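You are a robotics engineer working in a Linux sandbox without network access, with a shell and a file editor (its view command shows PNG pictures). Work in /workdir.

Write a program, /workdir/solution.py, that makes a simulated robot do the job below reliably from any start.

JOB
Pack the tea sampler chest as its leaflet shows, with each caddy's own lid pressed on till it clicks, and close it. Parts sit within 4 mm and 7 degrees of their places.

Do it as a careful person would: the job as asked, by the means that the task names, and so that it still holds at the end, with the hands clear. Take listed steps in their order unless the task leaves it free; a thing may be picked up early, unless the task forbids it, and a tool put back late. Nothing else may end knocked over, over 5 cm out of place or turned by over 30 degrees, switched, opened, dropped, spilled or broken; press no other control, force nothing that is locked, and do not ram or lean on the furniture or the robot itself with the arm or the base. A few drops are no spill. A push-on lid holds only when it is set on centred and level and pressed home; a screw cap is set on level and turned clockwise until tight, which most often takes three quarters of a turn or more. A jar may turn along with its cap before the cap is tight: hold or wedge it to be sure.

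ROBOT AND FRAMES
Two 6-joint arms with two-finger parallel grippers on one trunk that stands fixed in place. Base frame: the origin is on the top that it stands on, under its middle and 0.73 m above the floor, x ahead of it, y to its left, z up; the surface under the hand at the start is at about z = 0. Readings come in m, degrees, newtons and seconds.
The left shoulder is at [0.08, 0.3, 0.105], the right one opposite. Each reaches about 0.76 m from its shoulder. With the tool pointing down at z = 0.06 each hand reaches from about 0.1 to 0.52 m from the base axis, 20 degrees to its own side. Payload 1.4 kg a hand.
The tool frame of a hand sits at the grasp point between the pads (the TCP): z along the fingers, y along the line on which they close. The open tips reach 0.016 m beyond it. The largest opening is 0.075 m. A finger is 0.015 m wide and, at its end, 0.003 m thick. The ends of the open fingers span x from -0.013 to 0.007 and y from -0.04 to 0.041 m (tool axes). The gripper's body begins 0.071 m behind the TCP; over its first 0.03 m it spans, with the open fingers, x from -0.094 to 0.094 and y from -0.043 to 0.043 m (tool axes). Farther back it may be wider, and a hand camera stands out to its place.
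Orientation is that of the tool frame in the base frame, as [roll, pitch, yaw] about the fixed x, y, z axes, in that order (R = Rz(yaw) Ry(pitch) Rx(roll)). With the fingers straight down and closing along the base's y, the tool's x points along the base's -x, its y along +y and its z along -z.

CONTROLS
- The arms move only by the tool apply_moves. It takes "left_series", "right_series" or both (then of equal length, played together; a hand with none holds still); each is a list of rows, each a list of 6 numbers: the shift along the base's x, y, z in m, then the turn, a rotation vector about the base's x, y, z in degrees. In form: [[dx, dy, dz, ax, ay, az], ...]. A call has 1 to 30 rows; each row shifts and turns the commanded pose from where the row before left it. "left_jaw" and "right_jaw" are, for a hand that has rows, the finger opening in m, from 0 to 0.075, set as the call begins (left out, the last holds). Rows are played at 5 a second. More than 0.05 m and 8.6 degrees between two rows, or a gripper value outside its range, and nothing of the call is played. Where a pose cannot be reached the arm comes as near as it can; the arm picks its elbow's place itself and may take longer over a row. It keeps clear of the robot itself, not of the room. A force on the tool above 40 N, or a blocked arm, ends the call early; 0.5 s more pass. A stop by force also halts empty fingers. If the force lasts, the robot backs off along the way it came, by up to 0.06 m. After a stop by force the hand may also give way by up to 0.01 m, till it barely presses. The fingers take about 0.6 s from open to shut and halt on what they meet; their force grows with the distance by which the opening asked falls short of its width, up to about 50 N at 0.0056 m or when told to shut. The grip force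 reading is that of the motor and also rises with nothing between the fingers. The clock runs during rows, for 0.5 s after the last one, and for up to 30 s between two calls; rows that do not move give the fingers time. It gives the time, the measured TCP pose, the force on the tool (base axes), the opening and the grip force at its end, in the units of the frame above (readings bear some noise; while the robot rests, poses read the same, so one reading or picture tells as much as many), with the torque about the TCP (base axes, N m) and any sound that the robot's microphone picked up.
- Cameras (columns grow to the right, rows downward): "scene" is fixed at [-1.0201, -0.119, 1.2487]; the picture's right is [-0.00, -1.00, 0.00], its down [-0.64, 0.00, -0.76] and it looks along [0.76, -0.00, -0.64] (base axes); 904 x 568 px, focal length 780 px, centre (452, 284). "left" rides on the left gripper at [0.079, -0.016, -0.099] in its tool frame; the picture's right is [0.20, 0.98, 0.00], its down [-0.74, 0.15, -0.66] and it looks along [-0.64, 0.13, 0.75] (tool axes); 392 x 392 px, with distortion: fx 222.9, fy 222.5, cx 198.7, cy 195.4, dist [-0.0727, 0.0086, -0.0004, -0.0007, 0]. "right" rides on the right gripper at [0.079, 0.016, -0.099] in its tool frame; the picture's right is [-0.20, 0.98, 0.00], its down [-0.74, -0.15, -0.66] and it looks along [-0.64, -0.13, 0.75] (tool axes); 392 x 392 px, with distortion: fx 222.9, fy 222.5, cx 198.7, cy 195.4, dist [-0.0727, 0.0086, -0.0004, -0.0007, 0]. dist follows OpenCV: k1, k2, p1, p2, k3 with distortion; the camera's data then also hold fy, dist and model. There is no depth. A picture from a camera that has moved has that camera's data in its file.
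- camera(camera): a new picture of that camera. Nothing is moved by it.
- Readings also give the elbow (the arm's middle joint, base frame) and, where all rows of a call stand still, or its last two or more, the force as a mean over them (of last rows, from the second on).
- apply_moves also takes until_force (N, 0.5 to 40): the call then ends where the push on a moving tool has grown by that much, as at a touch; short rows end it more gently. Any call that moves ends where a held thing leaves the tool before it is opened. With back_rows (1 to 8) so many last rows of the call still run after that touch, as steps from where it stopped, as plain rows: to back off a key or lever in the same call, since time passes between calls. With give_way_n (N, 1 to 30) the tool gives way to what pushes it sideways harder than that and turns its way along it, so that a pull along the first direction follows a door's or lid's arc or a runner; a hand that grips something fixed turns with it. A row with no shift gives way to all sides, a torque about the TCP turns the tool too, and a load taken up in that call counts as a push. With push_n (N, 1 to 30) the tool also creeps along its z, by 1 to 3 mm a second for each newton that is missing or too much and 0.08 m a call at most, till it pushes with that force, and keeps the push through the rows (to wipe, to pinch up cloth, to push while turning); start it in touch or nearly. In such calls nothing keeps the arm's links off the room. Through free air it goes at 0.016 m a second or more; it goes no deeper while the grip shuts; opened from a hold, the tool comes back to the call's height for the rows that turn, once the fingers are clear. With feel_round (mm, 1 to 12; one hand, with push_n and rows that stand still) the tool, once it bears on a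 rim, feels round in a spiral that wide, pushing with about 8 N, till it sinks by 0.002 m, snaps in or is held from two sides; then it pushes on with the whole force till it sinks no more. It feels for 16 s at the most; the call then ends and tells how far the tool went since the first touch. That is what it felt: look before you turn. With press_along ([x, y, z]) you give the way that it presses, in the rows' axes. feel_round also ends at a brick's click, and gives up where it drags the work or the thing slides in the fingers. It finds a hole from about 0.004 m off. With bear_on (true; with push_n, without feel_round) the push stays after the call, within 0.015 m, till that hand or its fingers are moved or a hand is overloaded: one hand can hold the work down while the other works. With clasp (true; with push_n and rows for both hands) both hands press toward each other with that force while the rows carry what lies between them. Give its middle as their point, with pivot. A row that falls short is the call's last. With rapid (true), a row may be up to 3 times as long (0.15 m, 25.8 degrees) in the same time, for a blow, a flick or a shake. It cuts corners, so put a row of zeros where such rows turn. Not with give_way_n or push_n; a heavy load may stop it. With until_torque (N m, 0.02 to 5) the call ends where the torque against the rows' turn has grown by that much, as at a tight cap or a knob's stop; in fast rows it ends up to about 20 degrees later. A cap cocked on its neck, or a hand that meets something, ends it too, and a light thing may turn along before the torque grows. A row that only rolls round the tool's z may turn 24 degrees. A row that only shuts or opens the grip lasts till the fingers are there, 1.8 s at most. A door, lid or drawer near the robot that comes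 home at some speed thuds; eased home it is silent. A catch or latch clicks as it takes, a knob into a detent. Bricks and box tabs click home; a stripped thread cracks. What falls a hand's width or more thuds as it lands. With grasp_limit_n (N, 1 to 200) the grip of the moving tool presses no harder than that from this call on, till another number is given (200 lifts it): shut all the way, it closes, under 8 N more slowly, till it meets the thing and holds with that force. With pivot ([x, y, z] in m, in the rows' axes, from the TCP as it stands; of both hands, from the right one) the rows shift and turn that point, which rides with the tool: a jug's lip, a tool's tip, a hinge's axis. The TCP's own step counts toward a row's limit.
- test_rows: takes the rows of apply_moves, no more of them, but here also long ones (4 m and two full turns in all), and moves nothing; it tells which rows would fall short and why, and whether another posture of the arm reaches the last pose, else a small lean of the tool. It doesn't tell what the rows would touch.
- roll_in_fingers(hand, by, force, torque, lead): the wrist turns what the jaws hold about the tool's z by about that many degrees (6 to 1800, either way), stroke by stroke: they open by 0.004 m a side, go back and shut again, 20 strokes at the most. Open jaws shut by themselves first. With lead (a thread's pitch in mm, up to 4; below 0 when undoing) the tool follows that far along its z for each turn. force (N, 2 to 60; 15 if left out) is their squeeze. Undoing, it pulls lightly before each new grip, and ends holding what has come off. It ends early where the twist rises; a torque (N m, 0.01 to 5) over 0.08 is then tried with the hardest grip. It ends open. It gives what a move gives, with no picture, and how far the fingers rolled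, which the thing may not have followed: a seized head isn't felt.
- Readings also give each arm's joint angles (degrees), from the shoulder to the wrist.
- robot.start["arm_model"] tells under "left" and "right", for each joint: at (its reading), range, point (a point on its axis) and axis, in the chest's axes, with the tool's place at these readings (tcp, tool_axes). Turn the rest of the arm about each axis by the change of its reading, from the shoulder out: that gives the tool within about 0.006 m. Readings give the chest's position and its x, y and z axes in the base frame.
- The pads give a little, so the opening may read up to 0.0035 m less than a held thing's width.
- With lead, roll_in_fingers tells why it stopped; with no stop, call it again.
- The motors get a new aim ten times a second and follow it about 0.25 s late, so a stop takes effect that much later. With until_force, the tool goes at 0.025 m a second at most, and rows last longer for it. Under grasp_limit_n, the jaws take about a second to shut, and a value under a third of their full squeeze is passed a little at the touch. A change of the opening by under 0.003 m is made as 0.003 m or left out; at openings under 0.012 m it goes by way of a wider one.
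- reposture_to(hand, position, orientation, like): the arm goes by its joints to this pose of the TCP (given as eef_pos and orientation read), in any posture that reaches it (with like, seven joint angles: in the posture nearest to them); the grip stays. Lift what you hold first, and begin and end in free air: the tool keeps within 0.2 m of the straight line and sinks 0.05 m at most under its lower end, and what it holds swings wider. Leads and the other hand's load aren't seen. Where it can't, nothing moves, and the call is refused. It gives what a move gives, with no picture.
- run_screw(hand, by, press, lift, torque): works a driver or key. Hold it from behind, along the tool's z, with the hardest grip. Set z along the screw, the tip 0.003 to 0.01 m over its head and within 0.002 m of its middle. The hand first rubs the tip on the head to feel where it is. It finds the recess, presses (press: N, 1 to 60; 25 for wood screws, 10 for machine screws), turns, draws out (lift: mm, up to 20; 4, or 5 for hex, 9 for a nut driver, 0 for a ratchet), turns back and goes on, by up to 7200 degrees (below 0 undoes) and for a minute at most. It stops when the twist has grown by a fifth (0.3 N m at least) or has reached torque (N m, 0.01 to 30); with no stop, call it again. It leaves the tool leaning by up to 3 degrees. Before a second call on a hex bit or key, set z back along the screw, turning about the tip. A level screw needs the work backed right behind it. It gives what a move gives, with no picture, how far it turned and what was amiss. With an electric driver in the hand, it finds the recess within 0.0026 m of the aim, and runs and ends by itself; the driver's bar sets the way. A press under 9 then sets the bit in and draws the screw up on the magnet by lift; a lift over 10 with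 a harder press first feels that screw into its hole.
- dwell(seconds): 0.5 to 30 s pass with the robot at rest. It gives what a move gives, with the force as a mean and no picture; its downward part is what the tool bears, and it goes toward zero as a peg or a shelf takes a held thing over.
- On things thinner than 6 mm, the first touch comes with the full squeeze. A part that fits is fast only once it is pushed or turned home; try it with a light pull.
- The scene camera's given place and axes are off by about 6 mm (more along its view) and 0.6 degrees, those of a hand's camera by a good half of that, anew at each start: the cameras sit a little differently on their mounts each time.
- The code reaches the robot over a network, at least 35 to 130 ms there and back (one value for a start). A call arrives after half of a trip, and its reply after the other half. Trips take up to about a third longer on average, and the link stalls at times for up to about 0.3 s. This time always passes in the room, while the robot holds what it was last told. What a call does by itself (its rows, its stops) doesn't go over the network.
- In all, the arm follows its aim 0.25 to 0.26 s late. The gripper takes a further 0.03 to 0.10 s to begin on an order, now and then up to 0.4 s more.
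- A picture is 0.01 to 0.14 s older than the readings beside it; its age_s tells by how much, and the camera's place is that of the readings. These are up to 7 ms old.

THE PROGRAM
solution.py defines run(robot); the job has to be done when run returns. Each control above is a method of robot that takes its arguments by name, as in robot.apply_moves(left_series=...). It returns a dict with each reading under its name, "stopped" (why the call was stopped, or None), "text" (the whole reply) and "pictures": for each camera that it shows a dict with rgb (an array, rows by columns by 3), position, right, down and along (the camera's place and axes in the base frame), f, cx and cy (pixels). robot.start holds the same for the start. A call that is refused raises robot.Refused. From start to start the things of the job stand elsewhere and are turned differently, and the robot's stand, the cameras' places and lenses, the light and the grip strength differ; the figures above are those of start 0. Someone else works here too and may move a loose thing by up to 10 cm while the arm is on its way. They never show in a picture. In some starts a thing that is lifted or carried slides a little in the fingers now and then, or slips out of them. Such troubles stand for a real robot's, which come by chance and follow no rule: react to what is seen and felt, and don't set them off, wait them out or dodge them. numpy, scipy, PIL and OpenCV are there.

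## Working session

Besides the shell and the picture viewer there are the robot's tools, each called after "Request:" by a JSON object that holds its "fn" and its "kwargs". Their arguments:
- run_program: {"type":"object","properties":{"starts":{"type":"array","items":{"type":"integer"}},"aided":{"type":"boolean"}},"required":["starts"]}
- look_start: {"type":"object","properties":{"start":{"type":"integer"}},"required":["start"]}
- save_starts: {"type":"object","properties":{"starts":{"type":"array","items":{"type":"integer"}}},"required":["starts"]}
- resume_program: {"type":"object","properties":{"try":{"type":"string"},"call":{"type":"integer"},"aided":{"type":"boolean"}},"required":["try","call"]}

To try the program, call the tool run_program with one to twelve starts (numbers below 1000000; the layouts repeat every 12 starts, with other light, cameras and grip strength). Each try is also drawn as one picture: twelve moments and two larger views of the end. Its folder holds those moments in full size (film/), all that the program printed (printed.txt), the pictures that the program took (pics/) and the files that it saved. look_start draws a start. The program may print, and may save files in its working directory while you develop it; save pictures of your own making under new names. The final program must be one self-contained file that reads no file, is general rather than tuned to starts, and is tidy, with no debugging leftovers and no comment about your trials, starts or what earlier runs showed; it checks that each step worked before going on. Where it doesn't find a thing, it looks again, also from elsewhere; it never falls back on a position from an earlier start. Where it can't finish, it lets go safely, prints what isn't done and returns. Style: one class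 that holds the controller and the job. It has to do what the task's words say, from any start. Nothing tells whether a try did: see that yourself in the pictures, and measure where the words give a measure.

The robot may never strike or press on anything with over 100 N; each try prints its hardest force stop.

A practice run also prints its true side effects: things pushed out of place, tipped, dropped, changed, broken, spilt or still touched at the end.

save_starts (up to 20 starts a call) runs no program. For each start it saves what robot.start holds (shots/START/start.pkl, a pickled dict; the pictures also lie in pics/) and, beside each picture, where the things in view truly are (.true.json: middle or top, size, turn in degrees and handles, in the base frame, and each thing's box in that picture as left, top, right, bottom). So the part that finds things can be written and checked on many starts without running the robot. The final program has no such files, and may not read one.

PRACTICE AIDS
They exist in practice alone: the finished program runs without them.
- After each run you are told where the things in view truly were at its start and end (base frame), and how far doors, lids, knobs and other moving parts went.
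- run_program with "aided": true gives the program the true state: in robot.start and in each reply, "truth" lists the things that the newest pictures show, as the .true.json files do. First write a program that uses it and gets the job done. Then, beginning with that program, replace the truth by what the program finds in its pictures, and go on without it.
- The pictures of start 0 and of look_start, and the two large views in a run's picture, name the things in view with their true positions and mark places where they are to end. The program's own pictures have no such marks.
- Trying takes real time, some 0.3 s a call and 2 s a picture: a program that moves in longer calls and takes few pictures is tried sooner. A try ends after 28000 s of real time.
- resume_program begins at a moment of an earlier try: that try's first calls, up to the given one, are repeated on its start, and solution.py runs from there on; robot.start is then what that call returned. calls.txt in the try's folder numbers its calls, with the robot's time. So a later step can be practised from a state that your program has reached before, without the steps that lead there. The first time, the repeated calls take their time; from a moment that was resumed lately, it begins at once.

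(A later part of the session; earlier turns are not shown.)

```bash
cd /workdir && sed -n 330,680p packer.py
```

```text
    def raised(self, pose, height):
        return self.flat(z=height) @ pose

    def aloft(self, arm, pose):
        """The pose, raised and leaned till the fingers and what they hold are above all things."""
        points = self.carry(self.in_hand(arm), arm.held.shape.hulls[0]) if arm.held else [[0, 0, 0.016]]
        for _ in range(4):
            lack = TRAVEL_HEIGHT - self.carry(pose, points)[:, 2].min()
            if lack > 2 * MM:
                pose = self.leaned(arm, self.raised(pose, lack))
        return pose

    def travel(self, arm, goal, **options):
        """Takes the tool over all things to a pose; nearer to the arm's foot if that leaves more room."""
        other = self.left if arm is self.right else self.right
        if not other.parked:
            self.park(other)
        arm.parked, start = False, self.tool(arm)
        step = self.difference(goal, start)
        if norm(step[:2]) < 0.012 and norm(step[3:]) < 10 * DEG:
            return self.move(arm, goal, **options)
        first, last = self.aloft(arm, start), self.aloft(arm, goal)
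        inner = [self.aloft(arm, self.post(arm, np.clip(azimuth, *SWEEP[arm.side]), np.clip(radius, 0.18, 0.28), 0.12))
                 for azimuth, radius in (self.bearing(arm, first), self.bearing(arm, last))]
        points, swings = self.hand_points(arm.gap), []
        for stops in ([first, last], [first, inner[0], last], [first, inner[1], last], [first, *inner, last]):
            swings.append([joints for leg in zip(stops, stops[1:]) for joints in self.swing(arm, *leg)])
        swing = max(swings, key=lambda swing: min(
            0.005, *(self.room(self.tool(arm, joints), points, self.fixtures) for joints in swing[1:-1])))
        path = self.line(arm, start, first) if first is not start else []
        path += swing + (self.line(arm, last, goal) if last is not goal else [])
        return self.follow(arm, path, **options)

    def park(self, arm):
        other = self.left if arm is self.right else self.right
        was_parked, other.parked = other.parked, True
        self.travel(arm, self.post(arm, *PARKED[arm.side]))
        arm.parked, other.parked = True, was_parked

    def post(self, arm, azimuth, radius, height, turn=0):
        """A pose over the table, by its direction (degrees, to the arm's inner side) from the foot."""
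        azimuth, turn = arm.sign * azimuth * DEG, arm.sign * turn * DEG
        place = arm.foot + radius * np.array([np.cos(azimuth), np.sin(azimuth)])
        return self.leaned(arm, self.hand_pose([*place, height], azimuth + turn))

    def set_jaw(self, arm, opening, force=200):
        self.take_readings(self.robot.apply_moves(**{
            arm.side + '_series': [[0.0] * 6] * 3, arm.side + '_jaw': opening, 'grasp_limit_n': force}))

    # ------------------------------------------------------------------ shapes

    @staticmethod
    def edge(start, end, out, cue, rounding=None, spacing=3.5):
        """Sample points along an edge, as rows: point, tangent, outward side, rounding, cue.

        An edge with a rounding, even of zero, counts only where it is part of the outline.
        """
        start, span = np.array(start, float), np.subtract(end, start)
        count = max(1, round(norm(span) / spacing - 0.7))
        rest = np.r_[span / norm(span), out / norm(out), -1 if rounding is None else rounding * MM, cue]
        points = start + np.outer(np.arange(1, count + 1) / (count + 1), span)
        return np.c_[points * MM, np.tile(rest, (count, 1))]

    def arc(self, radius, height, out, cue, rounding=None):
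        """A quarter of a level circle; out gives the radial and the upward part."""
        rows = []
        for angle in np.arange(5, 90, 10) * DEG:
            radial, along = self.turn(2, angle).T[:2]
            point = radius * radial + [0, 0, height]
            rows.append(self.edge(point - along, point + along, out[0] * radial + [0, 0, out[1]],
                                  cue, rounding))
        return np.vstack(rows)

    def block(self, x, y, bottom, top, cue, rounding=0.0):
        """A quarter of the outline of an upright block with these half widths."""
        x, y, bottom, top = x - rounding, y - rounding, bottom + rounding, top - rounding
        rows = [self.edge((x, y, bottom), (x, y, top), (1, 1, 0), cue, rounding)]
        for z, up in ((bottom, -1), (top, 1)):
            rows += [self.edge((0, y, z), (x, y, z), (0, 1, up), cue, rounding),
                     self.edge((x, 0, z), (x, y, z), (1, 0, up), cue, rounding)]
        return np.vstack(rows)

    @staticmethod
    def solid(points):
        """The planes that bound the hull of these points."""
        return np.unique(ConvexHull(np.multiply(points, MM)).equations.round(7), axis=0)

    def shape(self, edges, boxes, drums=()):
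        """A thing that is symmetric in x and y, from the edges and boxes of one quarter."""
        flips = [(x, y) for x in (1, -1) for y in (1, -1)]
        edges = np.vstack([np.vstack(edges) * ([x, y, 1] * 3 + [1, 1]) for x, y in flips])
        corners = {frozenset((x * i, y * j, k) for i in (x0 or -x1, x1) for j in (y0 or -y1, y1) for k in z)
                   for x0, x1, y0, y1, *z in boxes for x, y in flips}
        hulls = [sorted(points) for points in corners]
        hulls += [[(radius * np.cos(angle), radius * np.sin(angle), k)
                   for angle in np.arange(12) * np.pi / 6 for k in z] for radius, *z in drums]
        return SimpleNamespace(edges=edges, solids=[self.solid(points) for points in hulls],
                               hulls=[np.vstack(hulls) * MM], size=np.vstack(hulls).max(0) * MM)

    def chest_shape(self):
        """A dark box with a pale liner, whose slots take the dividers."""
        x, y, top, rim, floor, slot = D['lx'], D['ly'], 40, D['rim'], D['floor'], D['slot']
        in_x, in_y = x - D['t'], y - D['t']
        edges = [self.block(85, 59.5, 0, rim, DARK),
                 self.edge((x, slot, top), (x, in_y, top), (1, 0, 0), PALE),
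                 self.edge((in_x, slot, top), (in_x, in_y, top), (-1, 0, 0), PALE),
                 self.edge((in_x, slot, floor), (in_x, in_y, floor), (0, 0, -1), PALE, spacing=7),
                 self.edge((in_x, slot, floor), (in_x, slot, top), (0, -1, 0), PALE),
                 self.edge((in_x, slot, top), (x, slot, top), (0, -1, 0), PALE)]
        for first, last, side in ((0, 25.5 - slot, 1), (in_x, 25.5 + slot, -1)):
            edges += [self.edge((first, y, top), (last, y, top), (0, 1, 0), PALE),
                      self.edge((first, in_y, top), (last, in_y, top), (0, -1, 0), PALE),
                      self.edge((first, in_y, floor), (last, in_y, floor), (0, 0, -1), PALE, spacing=7),
                      self.edge((last, in_y, floor), (last, in_y, top), (side, 0, 0), PALE),
                      self.edge((last, in_y, top), (last, y, top), (side, 0, 0), PALE)]
        return self.shape(edges, [(x, 85, 0, 59.5, 0, rim), (0, 85, y, 59.5, 0, rim),
                                  (0, 85, 0, 59.5, 0, floor), (in_x, x, slot, y, floor, top),
                                  (0, 25.5 - slot, in_y, y, floor, top),
                                  (25.5 + slot, x, in_y, y, floor, top)])

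    def divider_shape(self, x):
        """A board on edge with this half length; the long one has two notches in its top."""
        y, top, notch = D['dt'], D['dh'], D['notch']
        spans = [(0, x)] if x < 60 else [(0, 25.5 - notch), (x, 25.5 + notch)]
        edges = [self.edge((x, -y, top), (x, y, top), (1, 0, 0), PALE, spacing=1.5)]
        for first, last in spans:
            edges += [self.edge((first, y, top), (last, y, top), (0, 1, 0), PALE, spacing=2.5),
                      self.edge((last, -y, top), (last, y, top), (last - first, 0, 0), PALE, spacing=1.5)]
        edges += [self.edge((x, y, 0), (x, y, top), (1, 1, 0), STEP, 0),
                  self.edge((notch, y, 0), (x, y, 0), (0, 1, -1), STEP, 0, spacing=5)]
        return self.shape(edges, [(0, x, 0, y, 0, top)])

    def caddy_shape(self):
        """A square tin with a framed label on each side and a round neck."""
        half, body, frame, low, high = D['cw'], D['ch'], D['lw'], D['l0'], D['l1']
        label = np.vstack([self.edge((half, frame, low), (half, frame, high), (0, 1, 0), LINE),
                           self.edge((half, 0, low), (half, frame, low), (0, 0, -1), LINE),
                           self.edge((half, 0, high), (half, frame, high), (0, 0, 1), LINE)])
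        edges = [self.block(half, half, 0, body, PAINT, D['cr']), self.arc(D['fr'], D['nh'], (1, 0), STEP),
                 label, label[:, [1, 0, 2, 4, 3, 5, 7, 6, 8, 9, 10]]]
        return self.shape(edges, [(0, half, 0, frame + 1, low - 1, high + 1), (0, frame + 1, 0, half, low - 1, high + 1),
                                  (0, half - 1.5, 0, half - 1.5, 1.5, body - 1)], [(D['nr'], body - 1, D['nh'])])

    def lid_shape(self):
        """A round cap with a thin ring on its top."""
        radius, top, rounding = D['cap'], D['caph'], D['capr']
        edges = [self.arc(radius - rounding, top - rounding, (1, 1), PAINT, rounding),
                 self.arc(radius, 0, (1, -1), PAINT, 0), self.arc(D['ring'], top, (1, 0), LINE),
                 self.edge((0, 0, 0), (0, 0, top), (1, 1, 0), PAINT, radius)]
        return self.shape(edges, [], [(radius - 0.5, 0, top)])

    def cover_shape(self):
        """A dark frame with two windows and a handle on the bar between them."""
        x, y, top, in_x, in_y, bar, wall = D['vx'], D['vy'], D['vh'], D['wx'], D['wy'], D['bar'], D['vw']
        edges = [self.block(x, y, 0, top, DARK),
                 self.edge((0, in_y, top), (in_x, in_y, top), (0, -1, 0), STEP),
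                 self.edge((0, bar, top), (in_x, bar, top), (0, 1, 0), STEP),
                 self.edge((in_x, bar, top), (in_x, in_y, top), (-1, 0, 0), STEP),
                 self.block(D['hx'], D['hy'], top, D['hh'], STEP, 1.0)]
        return self.shape(edges, [(0, x, 0, y, 0, top), (0, D['hx'] - 0.5, 0, D['hy'] - 0.5, top, D['hh'] - 0.5)])

    def jaws_shape(self, gap):
        """The two fingers and the gripper's body in the tool frame."""
        y, tip = gap / MM / 2 + D['fg'], D['fz']
        inner_tip, inner_root = (-D['f0'], y, tip - 3), (-D['f0'] - 53 * D['fs'], y + D['fi'], tip - 56)
        outer_tip, outer_bend = (D['f1'], y + D['ft'], tip - 2), (D['fn'], y + D['fo'], -11.5)
        edges = np.vstack([self.edge(inner_tip, inner_root, (-1, -1, 1), DARK, spacing=2),
                           self.edge(outer_tip, outer_bend, (0, 1, 0), DARK, spacing=1.5),
                           self.edge((D['f1'], y, tip), (D['f1'], y + D['ft'], tip), (0, 0, 1), DARK, spacing=1),
                           self.edge((-D['f0'], y, tip), (D['f1'], y, tip), (0, -1, 1), DARK, spacing=2)])
        finger = np.array([inner_tip, inner_root, outer_tip, outer_bend, (-5.5, y, tip), (5.5, y, tip),
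                           (5.5, y, -46), (-8.7, y + 36, -46), (-47, y + 36, -46)])
        body = [(x, side, z) for x in (-60, 8) for side in (-94, 94) for z in (-110, -62)]
        return SimpleNamespace(edges=np.vstack([edges, edges * ([1, -1, 1] * 3 + [1, 1])]),
                               hulls=[finger * MM, finger * [1, -1, 1] * MM],
                               solids=[self.solid(points) for points in (finger, finger * [1, -1, 1], body)])

    # ------------------------------------------------------------------ what is known

    def add_unknowns(self, values, spread):
        slot = slice(len(self.state), len(self.state) + len(values))
        self.state = np.r_[self.state, values]
        self.covariance = np.pad(self.covariance, (0, len(values)))
        self.covariance[slot, slot] = np.diag(np.square(spread))
        return slot

    def add_thing(self, name, kind, shape, colour='black'):
        tint = np.log(PAINTS[colour] / TABLE)
        thing = SimpleNamespace(name=name, kind=kind, shape=shape, colour=colour, parent=None, base=None,
                                rest=5 * MM if kind == 'divider' else 0.0, handhold=17 * MM if name == 'short divider' else 0.0,
                                tint=tint - 0.7 * tint.mean(), slot=self.add_unknowns(np.zeros(6), np.zeros(6)))
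        self.things.append(thing)
        return thing

    def frame(self, owner, state=None):
        """The pose of a thing or of an arm's tool; that of the table for None."""
        state = self.state if state is None else state
        if owner is None:
            return np.eye(4)
        if hasattr(owner, 'joints'):
            return self.tool(owner, calibration=state[owner.slot])
        return self.frame(owner.parent, state) @ owner.base @ self.motion(state[owner.slot])

    def attach(self, thing, parent, base, spread):
        """Notes that a thing has this pose on a parent, give or take spread (mm and degrees)."""
        thing.parent, thing.base = parent, base
        self.state[thing.slot] = self.covariance[thing.slot] = self.covariance[:, thing.slot] = 0
        self.loosen(thing, spread)

    def loosen(self, thing, spread):
        self.covariance[thing.slot, thing.slot] += self.variance(spread)

    @staticmethod
    def variance(spread):
        return np.diag(np.square(spread * MM_DEG))

    def camera_pose(self, arm, state=None):
        state = self.state if state is None else state
        return self.frame(arm, state) @ self.mount(arm, state[arm.slot])

    def seen_from(self, arm, thing, state=None):
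        """A thing's pose in the frame of an arm's camera."""
        return inv(self.camera_pose(arm, state)) @ self.frame(thing, state)

    def sensitivity(self, arm, thing, state):
        """How a thing's pose before the camera changes with each unknown."""
        result, here = np.zeros((6, len(state))), inv(self.seen_from(arm, thing, state))
        indices, owner = set(np.r_[arm.slot]), thing
        while owner is not None:
            indices.update(np.r_[owner.slot])
            owner = getattr(owner, 'parent', None)
        for index in indices:
            changed = state.copy()
            changed[index] += 1e-5
            step = here @ self.seen_from(arm, thing, changed) / 1e-5
            result[:, index] = np.r_[step[:3, 3], step[2, 1], step[0, 2], step[1, 0]]
        return result

    def absorb(self, arm, thing, fit):
        """Updates all unknowns by a fitted pose, as an iterated Kalman filter."""
        state = self.state
        for _ in range(3):
            rows = self.sensitivity(arm, thing, state)
            miss = self.vector(inv(self.seen_from(arm, thing, state)) @ fit.pose) + rows @ (state - self.state)
            shared = self.covariance @ rows.T
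            weight = inv(np.eye(6) + fit.information @ (rows @ shared + self.variance(KINDS[thing.kind].error)))
            state = self.state + shared @ weight @ (fit.information @ miss - fit.slope)
            if norm(miss[3:]) < DEG and norm(miss[:3]) < 4 * MM:
                break
        self.state = state
        self.covariance -= shared @ weight @ fit.information @ shared.T
        self.covariance = (self.covariance + self.covariance.T) / 2

    # ------------------------------------------------------------------ pictures

    def take_picture(self, arm):
        picture = self.robot.camera(camera=arm.side)['pictures'][arm.side]
        kept = 0.9 * np.exp(-norm(arm.joints - arm.last_look) / (25 * DEG))
        arm.last_look, local = arm.joints, slice(arm.slot.stop - 6, arm.slot.stop)
        self.state[local] *= kept
        self.covariance[local] *= kept
        self.covariance[:, local] *= kept
        self.covariance[local, local] += (1 - kept**2) * np.diag(CALIBRATION_SPREAD[-6:]**2)
        arm = SimpleNamespace(**vars(arm))
        jaws = SimpleNamespace(kind='jaws', shape=self.jaws_shape(arm.gap), tint=np.ones(3),
                               parent=arm, base=np.eye(4), slot=self.nothing)
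        return SimpleNamespace(arm=arm, jaws=jaws, lens=picture['dist'], surfaces=None,
                               rgb=cv2.GaussianBlur(picture['rgb'].astype(np.float32), (0, 0), 0.6),
                               focal=np.array([picture['f'], picture['fy']]),
                               centre=np.array([picture['cx'], picture['cy']]) - 0.5)

    @staticmethod
    def project(view, points):
        depth = np.maximum(points[..., 2], 1e-3)
        x, y = points[..., 0] / depth, points[..., 1] / depth
        square = np.minimum(x * x + y * y, 4)
        k1, k2, p1, p2, _ = view.lens
        scale = 1 + k1 * square + k2 * square**2 + 2 * p1 * y + 2 * p2 * x
        return np.stack([x * scale + p2 * square, y * scale + p1 * square], -1) * view.focal + view.centre

    @staticmethod
    def inside(view, pixels):
        return ((pixels > 3) & (pixels < np.array(view.rgb.shape[1::-1]) - 4)).all(-1)

    @staticmethod
    def sample(view, pixels):
        return cv2.remap(view.rgb, pixels.astype(np.float32), None, cv2.INTER_CUBIC,
                         borderMode=cv2.BORDER_REPLICATE).clip(0)

    @staticmethod
    def placed_solids(shape, pose, margin):
        return [planes @ inv(pose) - [0, 0, 0, margin] for planes in shape.solids]

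    @staticmethod
    def rides_on(thing, holder):
        while thing is not None and thing is not holder:
            thing = getattr(thing, 'parent', None)
        return thing is not None

    def obstacles(self, view, thing, pose):
        """The solids, in the camera's frame, that may hide a thing at this pose."""
        solids, camera = [], self.camera_pose(view.arm)
        for other in self.things + [view.jaws]:
            if other is not thing and other.base is not None:
                origin = pose @ inv(self.frame(thing)) if self.rides_on(other, thing) else inv(camera)
                solids += self.placed_solids(other.shape, origin @ self.frame(other),
                                             2 * MM if other is view.jaws else 0.5 * MM)
        if thing.kind == 'divider' and thing.parent is None:
            solids.append(np.array([[0, 0, 1, -RACK_HEIGHT]]) @ camera)
        return solids

    @staticmethod
    def hidden(points, solids):
        """Which points have a solid between themselves and the camera."""
        planes = np.vstack(solids)
        firsts = np.cumsum([0] + [len(solid) for solid in solids[:-1]])
        slopes = points @ planes[:, :3].T + 1e-12
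        crossings = -planes[:, 3] / slopes
        entries = np.maximum.reduceat(np.where(slopes < 0, crossings, 0).clip(0), firsts, axis=1)
        exits = np.minimum.reduceat(np.where(slopes > 0, crossings, 1).clip(None, 1), firsts, axis=1)
        return (entries < exits).any(1)

    def visible_edges(self, view, thing, pose, obstacles):
        """A thing's edge points that the picture shows, with their tangents and outward normals."""
        edges, rotation = thing.shape.edges, pose[:3, :3]
        points, tangents = self.carry(pose, edges[:, :3]), edges[:, 3:6] @ rotation.T
        normals = np.cross(tangents, points)
        normals /= norm(normals, axis=1)[:, None]
        facing = (normals * (edges[:, 6:9] @ rotation.T)).sum(1)
        normals *= np.sign(facing)[:, None]
        points += edges[:, 9:10].clip(0) * normals
        shown = (abs(facing) > np.where(edges[:, 9] >= 0, 0.707, np.where(edges[:, 10] == LINE, 0.3, 0.15))) & self.inside(view, self.project(view, points))
        own = [] if thing is view.jaws else self.placed_solids(thing.shape, pose, -0.2 * MM)
        if obstacles or own:
            shown[shown] = ~self.hidden(points[shown], obstacles + own)
        return points[shown], tangents[shown], normals[shown], edges[shown, 10].astype(int)

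    def find_edges(self, view, thing, pose, obstacles, reach):
        """Searches across each visible edge, reach pixels to either side.

        Returns how far outside of the model each was found, how that changes with the pose,
        and how clear it is.
        """
        points, tangents, normals, cues = self.visible_edges(view, thing, pose, obstacles)
        if not len(points):
            return np.zeros(0), np.zeros((0, 6)), np.zeros(0)
        pixels = self.project(view, points)
        lens = np.stack([self.project(view, points + step) - pixels for step in 1e-5 * np.eye(3)], -1) / 1e-5
        along = np.einsum('nij,nj->ni', lens, tangents)
        along /= norm(along, axis=1)[:, None]
```

```bash
cd /workdir && sed -n 680,960p packer.py
```

```text
        along /= norm(along, axis=1)[:, None]
        across = along[:, ::-1] * [-1, 1]
        across *= np.sign(np.einsum('ni,nij,nj->n', across, lens, normals))[:, None]
        steps = np.arange(-reach - 2.5, reach + 2.6, 0.5)
        grid = pixels[:, None] + steps[:, None] * across[:, None]
        profile = sum(self.sample(view, grid + side * along[:, None]) for side in (-1.3, 0, 1.3)) / 3

        fall, level = profile[:, 3:-5] - profile[:, 5:-3], profile[:, 4:-4]
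        ridge = (level - (profile[:, :-8] + profile[:, 8:]) / 2) / 2
        strength = norm(np.where(cues[:, None, None] == LINE, ridge, fall), axis=2) / 3**0.5
        wanted = np.array([np.ones(3), -np.ones(3), thing.tint])[cues.clip(0, PAINT)]
        change = fall / (level + 10)
        agreement = np.einsum('nsc,nc->ns', change, wanted) / (norm(change, axis=2) * norm(wanted, axis=1)[:, None] + 1e-9)
        clarity = strength * np.where(cues[:, None] > PAINT, 1, (1.5 * agreement - 0.3).clip(0, 1))
        before, middle, after = strength[:, :-2], strength[:, 1:-1], strength[:, 2:]
        clarity = clarity[:, 1:-1] * (middle >= before) * (middle >= after)
        best = np.arange(len(points)), np.argmax(clarity * np.exp(-0.5 * (steps[5:-5] / reach)**2), 1)
        offsets = steps[5:-5][best[1]] + 0.25 * (before - after)[best] / np.minimum((before - 2 * middle + after)[best], -1e-6)
        offsets -= 0.22 * np.sign(fall[:, 1:-1].sum(2)[best]) * (cues != LINE)

        gradients = np.einsum('ni,nij->nj', across, lens) @ pose[:3, :3]
        rows = np.c_[gradients, np.cross(self.carry(inv(pose), points), gradients)]
        weights = np.minimum(clarity[best] / 8, 1) * (clarity[best] > 1.8) * ((cues <= PAINT) | (reach < 6))
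        return np.where(weights > 0, offsets, 0), rows, weights

    def fit_pose(self, view, thing, start, covariance, reaches):
        """Fits a thing's pose before the camera to the picture, from a start of this covariance."""
        pose, prior, obstacles = start, inv(covariance), self.obstacles(view, thing, start)
        for reach in reaches:
            offsets, rows, clarity = self.find_edges(view, thing, pose, obstacles, reach)
            drift, step = self.vector(inv(start) @ pose), np.zeros(6)
            for softness in (0.5, 0.3, 0.2, 0.2):
                misses = offsets - rows @ step
                weighted = rows.T * clarity / (1 + (misses / (softness * reach))**2) / (0.25 * reach)**2
                step = np.linalg.solve(weighted @ rows + prior, weighted @ offsets - prior @ drift)
            pose = pose @ self.motion(step)
        misses = offsets - rows @ step
        matched = (clarity > 0) & (abs(misses) < 0.9)
        level = rows[:, :2] / (norm(rows[:, :3], axis=1)[:, None] + 1e-9)
        share = eigh(level[matched].T @ level[matched] + np.eye(2), level.T @ level + np.eye(2))[0][0]
        evidence = np.where(matched, clarity, -1) @ norm(rows[:, :3], axis=1) * 3.5 * MM
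        return SimpleNamespace(view=view, pose=pose, information=weighted @ rows, slope=-weighted @ misses,
                               matched=matched.sum(), share=share, evidence=evidence)

    # ------------------------------------------------------------------ finding things

    def uncovered(self, view, thing):
        """The pixels that show neither the gripper nor a known thing other than this one."""
        mask = np.ones(view.rgb.shape[:2], np.uint8)
        mask[int(0.75 * len(mask)):] = 0
        for other in self.things + [view.jaws]:
            if other.base is not None and not self.rides_on(other, thing):
                for hull in other.shape.hulls:
                    points = self.carry(self.seen_from(view.arm, other), hull)
                    if points[:, 2].min() > 0.02:
                        cv2.fillConvexPoly(mask, cv2.convexHull(self.project(view, points).astype(np.int32)), 0)
        return cv2.erode(mask, np.ones((7, 7)))

    def surface(self, view, name):
        """The pixels whose colour is nearest to that of the named surface."""
        if view.surfaces is None:
            def tone(rgb):
                logs = np.log(rgb + 10)
                return logs - 0.65 * logs.mean(-1, keepdims=True)
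            tones, palette = tone(view.rgb), tone(np.array(list(SURFACES.values()), np.float32))
            for _ in range(2):
                view.surfaces = norm(tones[:, :, None] - palette, axis=3).argmin(2)
                table = view.surfaces[:len(tones) * 2 // 3] < 2
                if table.mean() > 0.1:
                    tones = tones - np.median(tones[:len(table)][table], axis=0) + palette[0]
        return np.array([key.startswith(name) for key in SURFACES])[view.surfaces]

    def from_above(self, view, image, places, level):
        """What an image of this view shows at places on a level; zero far from the camera."""
        points = self.carry(inv(self.camera_pose(view.arm)), np.dstack([places, np.full(places.shape[:2], level)]))
        pixels = self.project(view, points).astype(np.float32)
        return cv2.remap(image.astype(np.float32), pixels, None, cv2.INTER_LINEAR) * (norm(points, axis=2) < 0.45)

    @staticmethod
    def grid(half, cell):
        return cell * np.dstack(np.meshgrid(*[np.arange(-half, half + 1)] * 2))

    def match(self, mark, plan, yaws, cell):
        """How well a plan fits a map of marks at each place, and at which of the yaws it does best."""
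        plan, scores = np.array(plan) * [MM, MM, MM, 1], []
        places = self.grid(int(norm(plan[0, :2]) / cell) + 1, cell)
        for yaw in yaws:
            signs = np.zeros(places.shape[:2])
            for *sizes, middle, sign in plan:
                signs[(abs(places @ self.turn(2, yaw)[:2, :2] - [0, middle]) < sizes).all(2)] = sign
            template = (signs > 0) / (signs > 0).sum() - (signs < 0) / (signs < 0).sum()
            scores.append(cv2.filter2D(mark, -1, template, borderType=cv2.BORDER_CONSTANT))
        return np.max(scores, 0), np.array(yaws)[np.argmax(scores, 0)]

    def proposals(self, view, thing):
        """Table poses at which a view from above looks most like the thing."""
        kind, camera, cell = KINDS[thing.kind], self.camera_pose(view.arm), 2 * MM
        places = camera[:2, 3] + 0.12 * camera[:2, 2] / norm(camera[:2, 2]) + self.grid(150, cell)
        marked = view.rgb.mean(2) if kind.mark == 'ridge' else self.surface(view, kind.mark or thing.colour)
        mark, shown, paper = (self.from_above(view, image, places, kind.level * MM)
                              for image in (marked, self.uncovered(view, thing), self.surface(view, 'paper')))
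        if kind.mark == 'ridge':
            mark = cv2.morphologyEx(np.log(mark + 10), cv2.MORPH_TOPHAT, np.ones((5, 5))).clip(0, 0.25) / 0.25
        mark = np.where(shown > 0.5, mark, 0.3 if kind.mark else 0) * (cv2.blur(paper * shown, (45, 45)) < 0.3)
        scores, yaws = self.match(cv2.GaussianBlur(mark, (0, 0), 1), kind.plan,
                                  np.arange(-90, 90, 4) * DEG if kind.mark else [0.0], cell)
        found = []
        while len(found) < 4 and scores.max() > 0.12:
            best = np.unravel_index(scores.argmax(), scores.shape)
            found.append(self.flat(*places[best], thing.rest, yaws[best]))
            scores[norm(places - places[best], axis=2) < 0.025] = 0
        if thing.kind == 'caddy':
            return [pose @ self.flat(yaw=turn * DEG) for pose in found for turn in range(0, 90, 18)]
        if thing.kind == 'divider':
            racked = [self.frame(other) for other in self.dividers if other.parent is None and other.base is not None]
            return [pose @ self.flat(y=groove * RACK_PITCH) for pose in racked[:1] + found[:3] for groove in range(-2, 3)]
        return found

    def uncertainty(self, arm, thing):
        """The covariance of a thing's pose before the camera."""
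        rows = self.sensitivity(arm, thing, self.state)
        return rows @ self.covariance @ rows.T + self.variance(KINDS[thing.kind].error)

    def nearest_turn(self, thing, pose, reference):
        """Of the poses in which the thing looks the same, that nearest to a reference."""
        step = 2 * np.pi / KINDS[thing.kind].turns
        return pose @ self.flat(yaw=step * round(self.yaw_of(inv(pose) @ reference) / step))

    def track(self, view, thing):
        """Refines a thing's pose from a picture.  Tells whether it shows where it is expected."""
        slack = SLIPPING if thing is view.arm.held else RESTING if thing.parent is None else SEATED
        start, covariance = self.seen_from(view.arm, thing), self.uncertainty(view.arm, thing)
        narrow, wide = (self.fit_pose(view, thing, start, covariance + self.variance(slack), reaches)
                        for reaches in ((3, 2, 2), (10, 7, 5, 3, 2, 2)))
        fit = wide if wide.matched > 1.05 * narrow.matched else narrow
        if fit.matched < 20 or fit.share < 0.5:
            return False
        if not self.agrees(fit, start, covariance):
            self.loosen(thing, slack)
        self.absorb(view.arm, thing, fit)
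        return True

    def agrees(self, fit, expected, covariance):
        pull = fit.information @ self.vector(inv(expected) @ fit.pose) - fit.slope
        pull = np.linalg.solve(np.eye(6) + fit.information @ covariance, pull)
        return pull @ covariance @ pull < 18

    def best_fit(self, view, thing):
        """The most convincing fit of a thing anywhere on the table in this picture, or None."""
        camera, fits = self.camera_pose(view.arm), []
        probe = SimpleNamespace(**{**vars(thing), 'parent': None, 'slot': self.nothing})
        for probe.base in self.proposals(view, thing):
            covariance = self.uncertainty(view.arm, probe) + self.variance(RESTING * [2, 2, 1, 1, 1, 2])
            start = inv(camera) @ (probe.base if thing.base is None
                                   else self.nearest_turn(thing, probe.base, self.frame(thing)))
            reaches = (6, 4, 3, 2, 2) if thing.kind == 'divider' else (16, 11, 7, 4, 3, 2, 2)
            fits.append(self.fit_pose(view, thing, start, covariance, reaches))
        fits = [fit for fit in fits if fit.share > 0.5 and fit.evidence > KINDS[thing.kind].proof]
        return max(fits, key=lambda fit: fit.evidence, default=None)

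    def search(self, views, thing):
        """Seeks a thing all over some pictures.  Tells whether it was found."""
        fits = [fit for fit in (self.best_fit(view, thing) for view in views) if fit]
        if not fits:
            return False
        fit = max(fits, key=lambda fit: fit.evidence)
        arm = fit.view.arm
        if thing.base is None or not self.agrees(fit, self.seen_from(arm, thing), self.uncertainty(arm, thing)):
            pose = self.camera_pose(arm) @ fit.pose
            self.attach(thing, None, self.flat(*pose[:2, 3], thing.rest, self.yaw_of(pose)), RESTING * [10, 10, 1, 1, 1, 5])
        self.absorb(arm, thing, fit)
        return True

    def find_leaflet(self, views):
        """The pose of the middle of the leaflet's foot, with y to its back; None if it is not seen."""
        cell = 5 * MM
        places, votes = [0.4, 0] + self.grid(110, cell), 0
        for view in views:
            table = self.surface(view, 'table') | self.surface(view, 'shade')
            ballot = (self.surface(view, 'paper') - table * 1.0) * self.uncovered(view, None)
            votes = votes + self.from_above(view, ballot, places, 0)
        scores, yaws = self.match(votes.clip(-1, 1), LEAFLET_PLAN, np.arange(-180, 0, 2) * DEG, cell)
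        best = np.unravel_index(scores.argmax(), scores.shape)
        return self.flat(*places[best], 0, yaws[best]) if scores[best] > 0.3 else None

    def plate_side(self, view):
        """Positive if the chest's brass plate is on the side noted as -y, negative if on the other."""
        pose = self.seen_from(view.arm, self.chest)
        side = -np.sign(pose[:3, 1] @ pose[:3, 3])
        spots = np.array([(x, side * 59.5, z) for x in range(-72, 73, 4) for z in (11, 21)])
        points = self.carry(pose, spots * MM)
        pixels = self.project(view, points)
        shown = self.inside(view, pixels) & ~self.hidden(points, self.obstacles(view, self.chest, pose))
        light = np.log(self.sample(view, pixels[None])[0, :, 1] + 10)
        plate, wood = light[shown & (abs(spots[:, 0]) < 29)], light[shown & (abs(spots[:, 0]) > 37)]
        if min(len(plate), len(wood)) < 8:
            return 0.0
        return -side * (np.median(plate) - np.median(wood) - 0.22)

    # ------------------------------------------------------------------ looking round

    def bearing(self, arm, pose):
        """A pose's direction (degrees, to the arm's inner side) and distance from the arm's foot."""
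        x, y = pose[:2, 3] - arm.foot
        return arm.sign * np.arctan2(y, x) / DEG, np.hypot(x, y)

    def look_from(self, arm, pose):
        self.travel(arm, pose)
        return self.take_picture(arm)

    def sight(self, view, thing):
        """Finds a thing in a picture, where it is expected or elsewhere."""
        return thing.base is not None and self.track(view, thing) or self.search([view], thing)

    def locate(self, thing, arm=None):
        """Looks for a thing: round where it was last seen, then all over the table."""
        posts = [(self.arms[side], *post) for side in SURVEY for post in SURVEY[side]]
        if arm and thing.base is not None:
            azimuth, radius = self.bearing(arm, self.frame(thing))
            posts = [(arm, np.clip(azimuth + aside, *SWEEP[arm.side]), np.clip(radius - back, 0.16, 0.34), turn)
                     for aside, back, turn in ((0, 0.02, 0), (-15, 0.05, 30), (15, 0.05, -30))] + posts
        posts += [(*post[:3], turn) for turn in (-45, 45) for post in posts[-10:]]
        for looker, azimuth, radius, turn in posts:
            if not (arm and arm.held and looker is not arm):
                if self.search([self.look_from(looker, self.post(looker, azimuth, radius, 0.14, turn))], thing):
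                    return
        raise RuntimeError(f'the {thing.name} cannot be found')

    def calibrate_camera(self, arm):
        """Finds how the camera sits on its mount, by the fingers at two openings."""
        for opening in (0.03, 0.07):
            view = self.take_picture(arm)
            self.track(view, view.jaws)
            self.set_jaw(arm, opening)

    def study_chest(self):
        """Looks at the chest from several sides, which calibrates the arm, and finds its front."""
        arm, front = self.right, 0.0
        for back, turn, height, tilt in CHEST_VIEWS:
            chest = self.frame(self.chest)
            across = chest[:3, 1] * np.sign(chest[:2, 1] @ (chest[:2, 3] - arm.foot))
            azimuth = self.bearing(arm, chest)[0] * DEG
            yaw = np.arctan2(across[1], across[0]) if turn is None else azimuth + turn * DEG
            view = self.look_from(arm, self.leaned(arm, self.hand_pose(
                chest[:3, 3] - back * across + [0, 0, height], yaw, tilt * DEG)))
            if not self.sight(view, self.chest):
                self.locate(self.chest, arm)
            elif turn is None:
                front += self.plate_side(view)
        if front < 0:
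            self.attach(self.chest, None, self.frame(self.chest) @ self.flat(yaw=np.pi), RESTING)

    def survey(self):
        """Calibrates the arms and notes where everything stands."""
        self.calibrate_camera(self.left)
        self.park(self.left)
        self.calibrate_camera(self.right)
        self.locate(self.chest)
        self.study_chest()
        views = [self.look_from(self.right, self.post(self.right, azimuth, radius, 0.14, turn))
                 for azimuth, radius, turn in SURVEY['right']]
        missing = [thing for thing in self.things[1:] if not self.search(views, thing)]
        leaflet = self.find_leaflet(views)
        if leaflet is not None:
            lean = self.motion([0, 0, 0, -LEAFLET_LEAN, 0, 0])
            self.fixtures += [self.box((-215, 215), (0, 300), (0, 300)) @ inv(leaflet @ lean),
                              self.box((-900, 900), (WALL_BEHIND, 900), (0, 900)) @ inv(leaflet)]
        if any(thing.kind == 'caddy' for thing in missing):
            views = [self.look_from(self.left, self.post(self.left, azimuth, radius, 0.14, turn))
                     for azimuth, radius, turn in SURVEY['left']]
            missing = [thing for thing in missing if not self.search(views, thing)]
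        for thing in missing:
            self.locate(thing)
        for divider in self.dividers:
            self.fixtures.append(self.box((-90, 90), (-20, 20), (-5, 9)) @ inv(self.frame(divider)))

    # ------------------------------------------------------------------ room for the hand

    def box(self, xs, ys, zs):
        return self.solid([(x, y, z) for x in xs for y in ys for z in zs])
```

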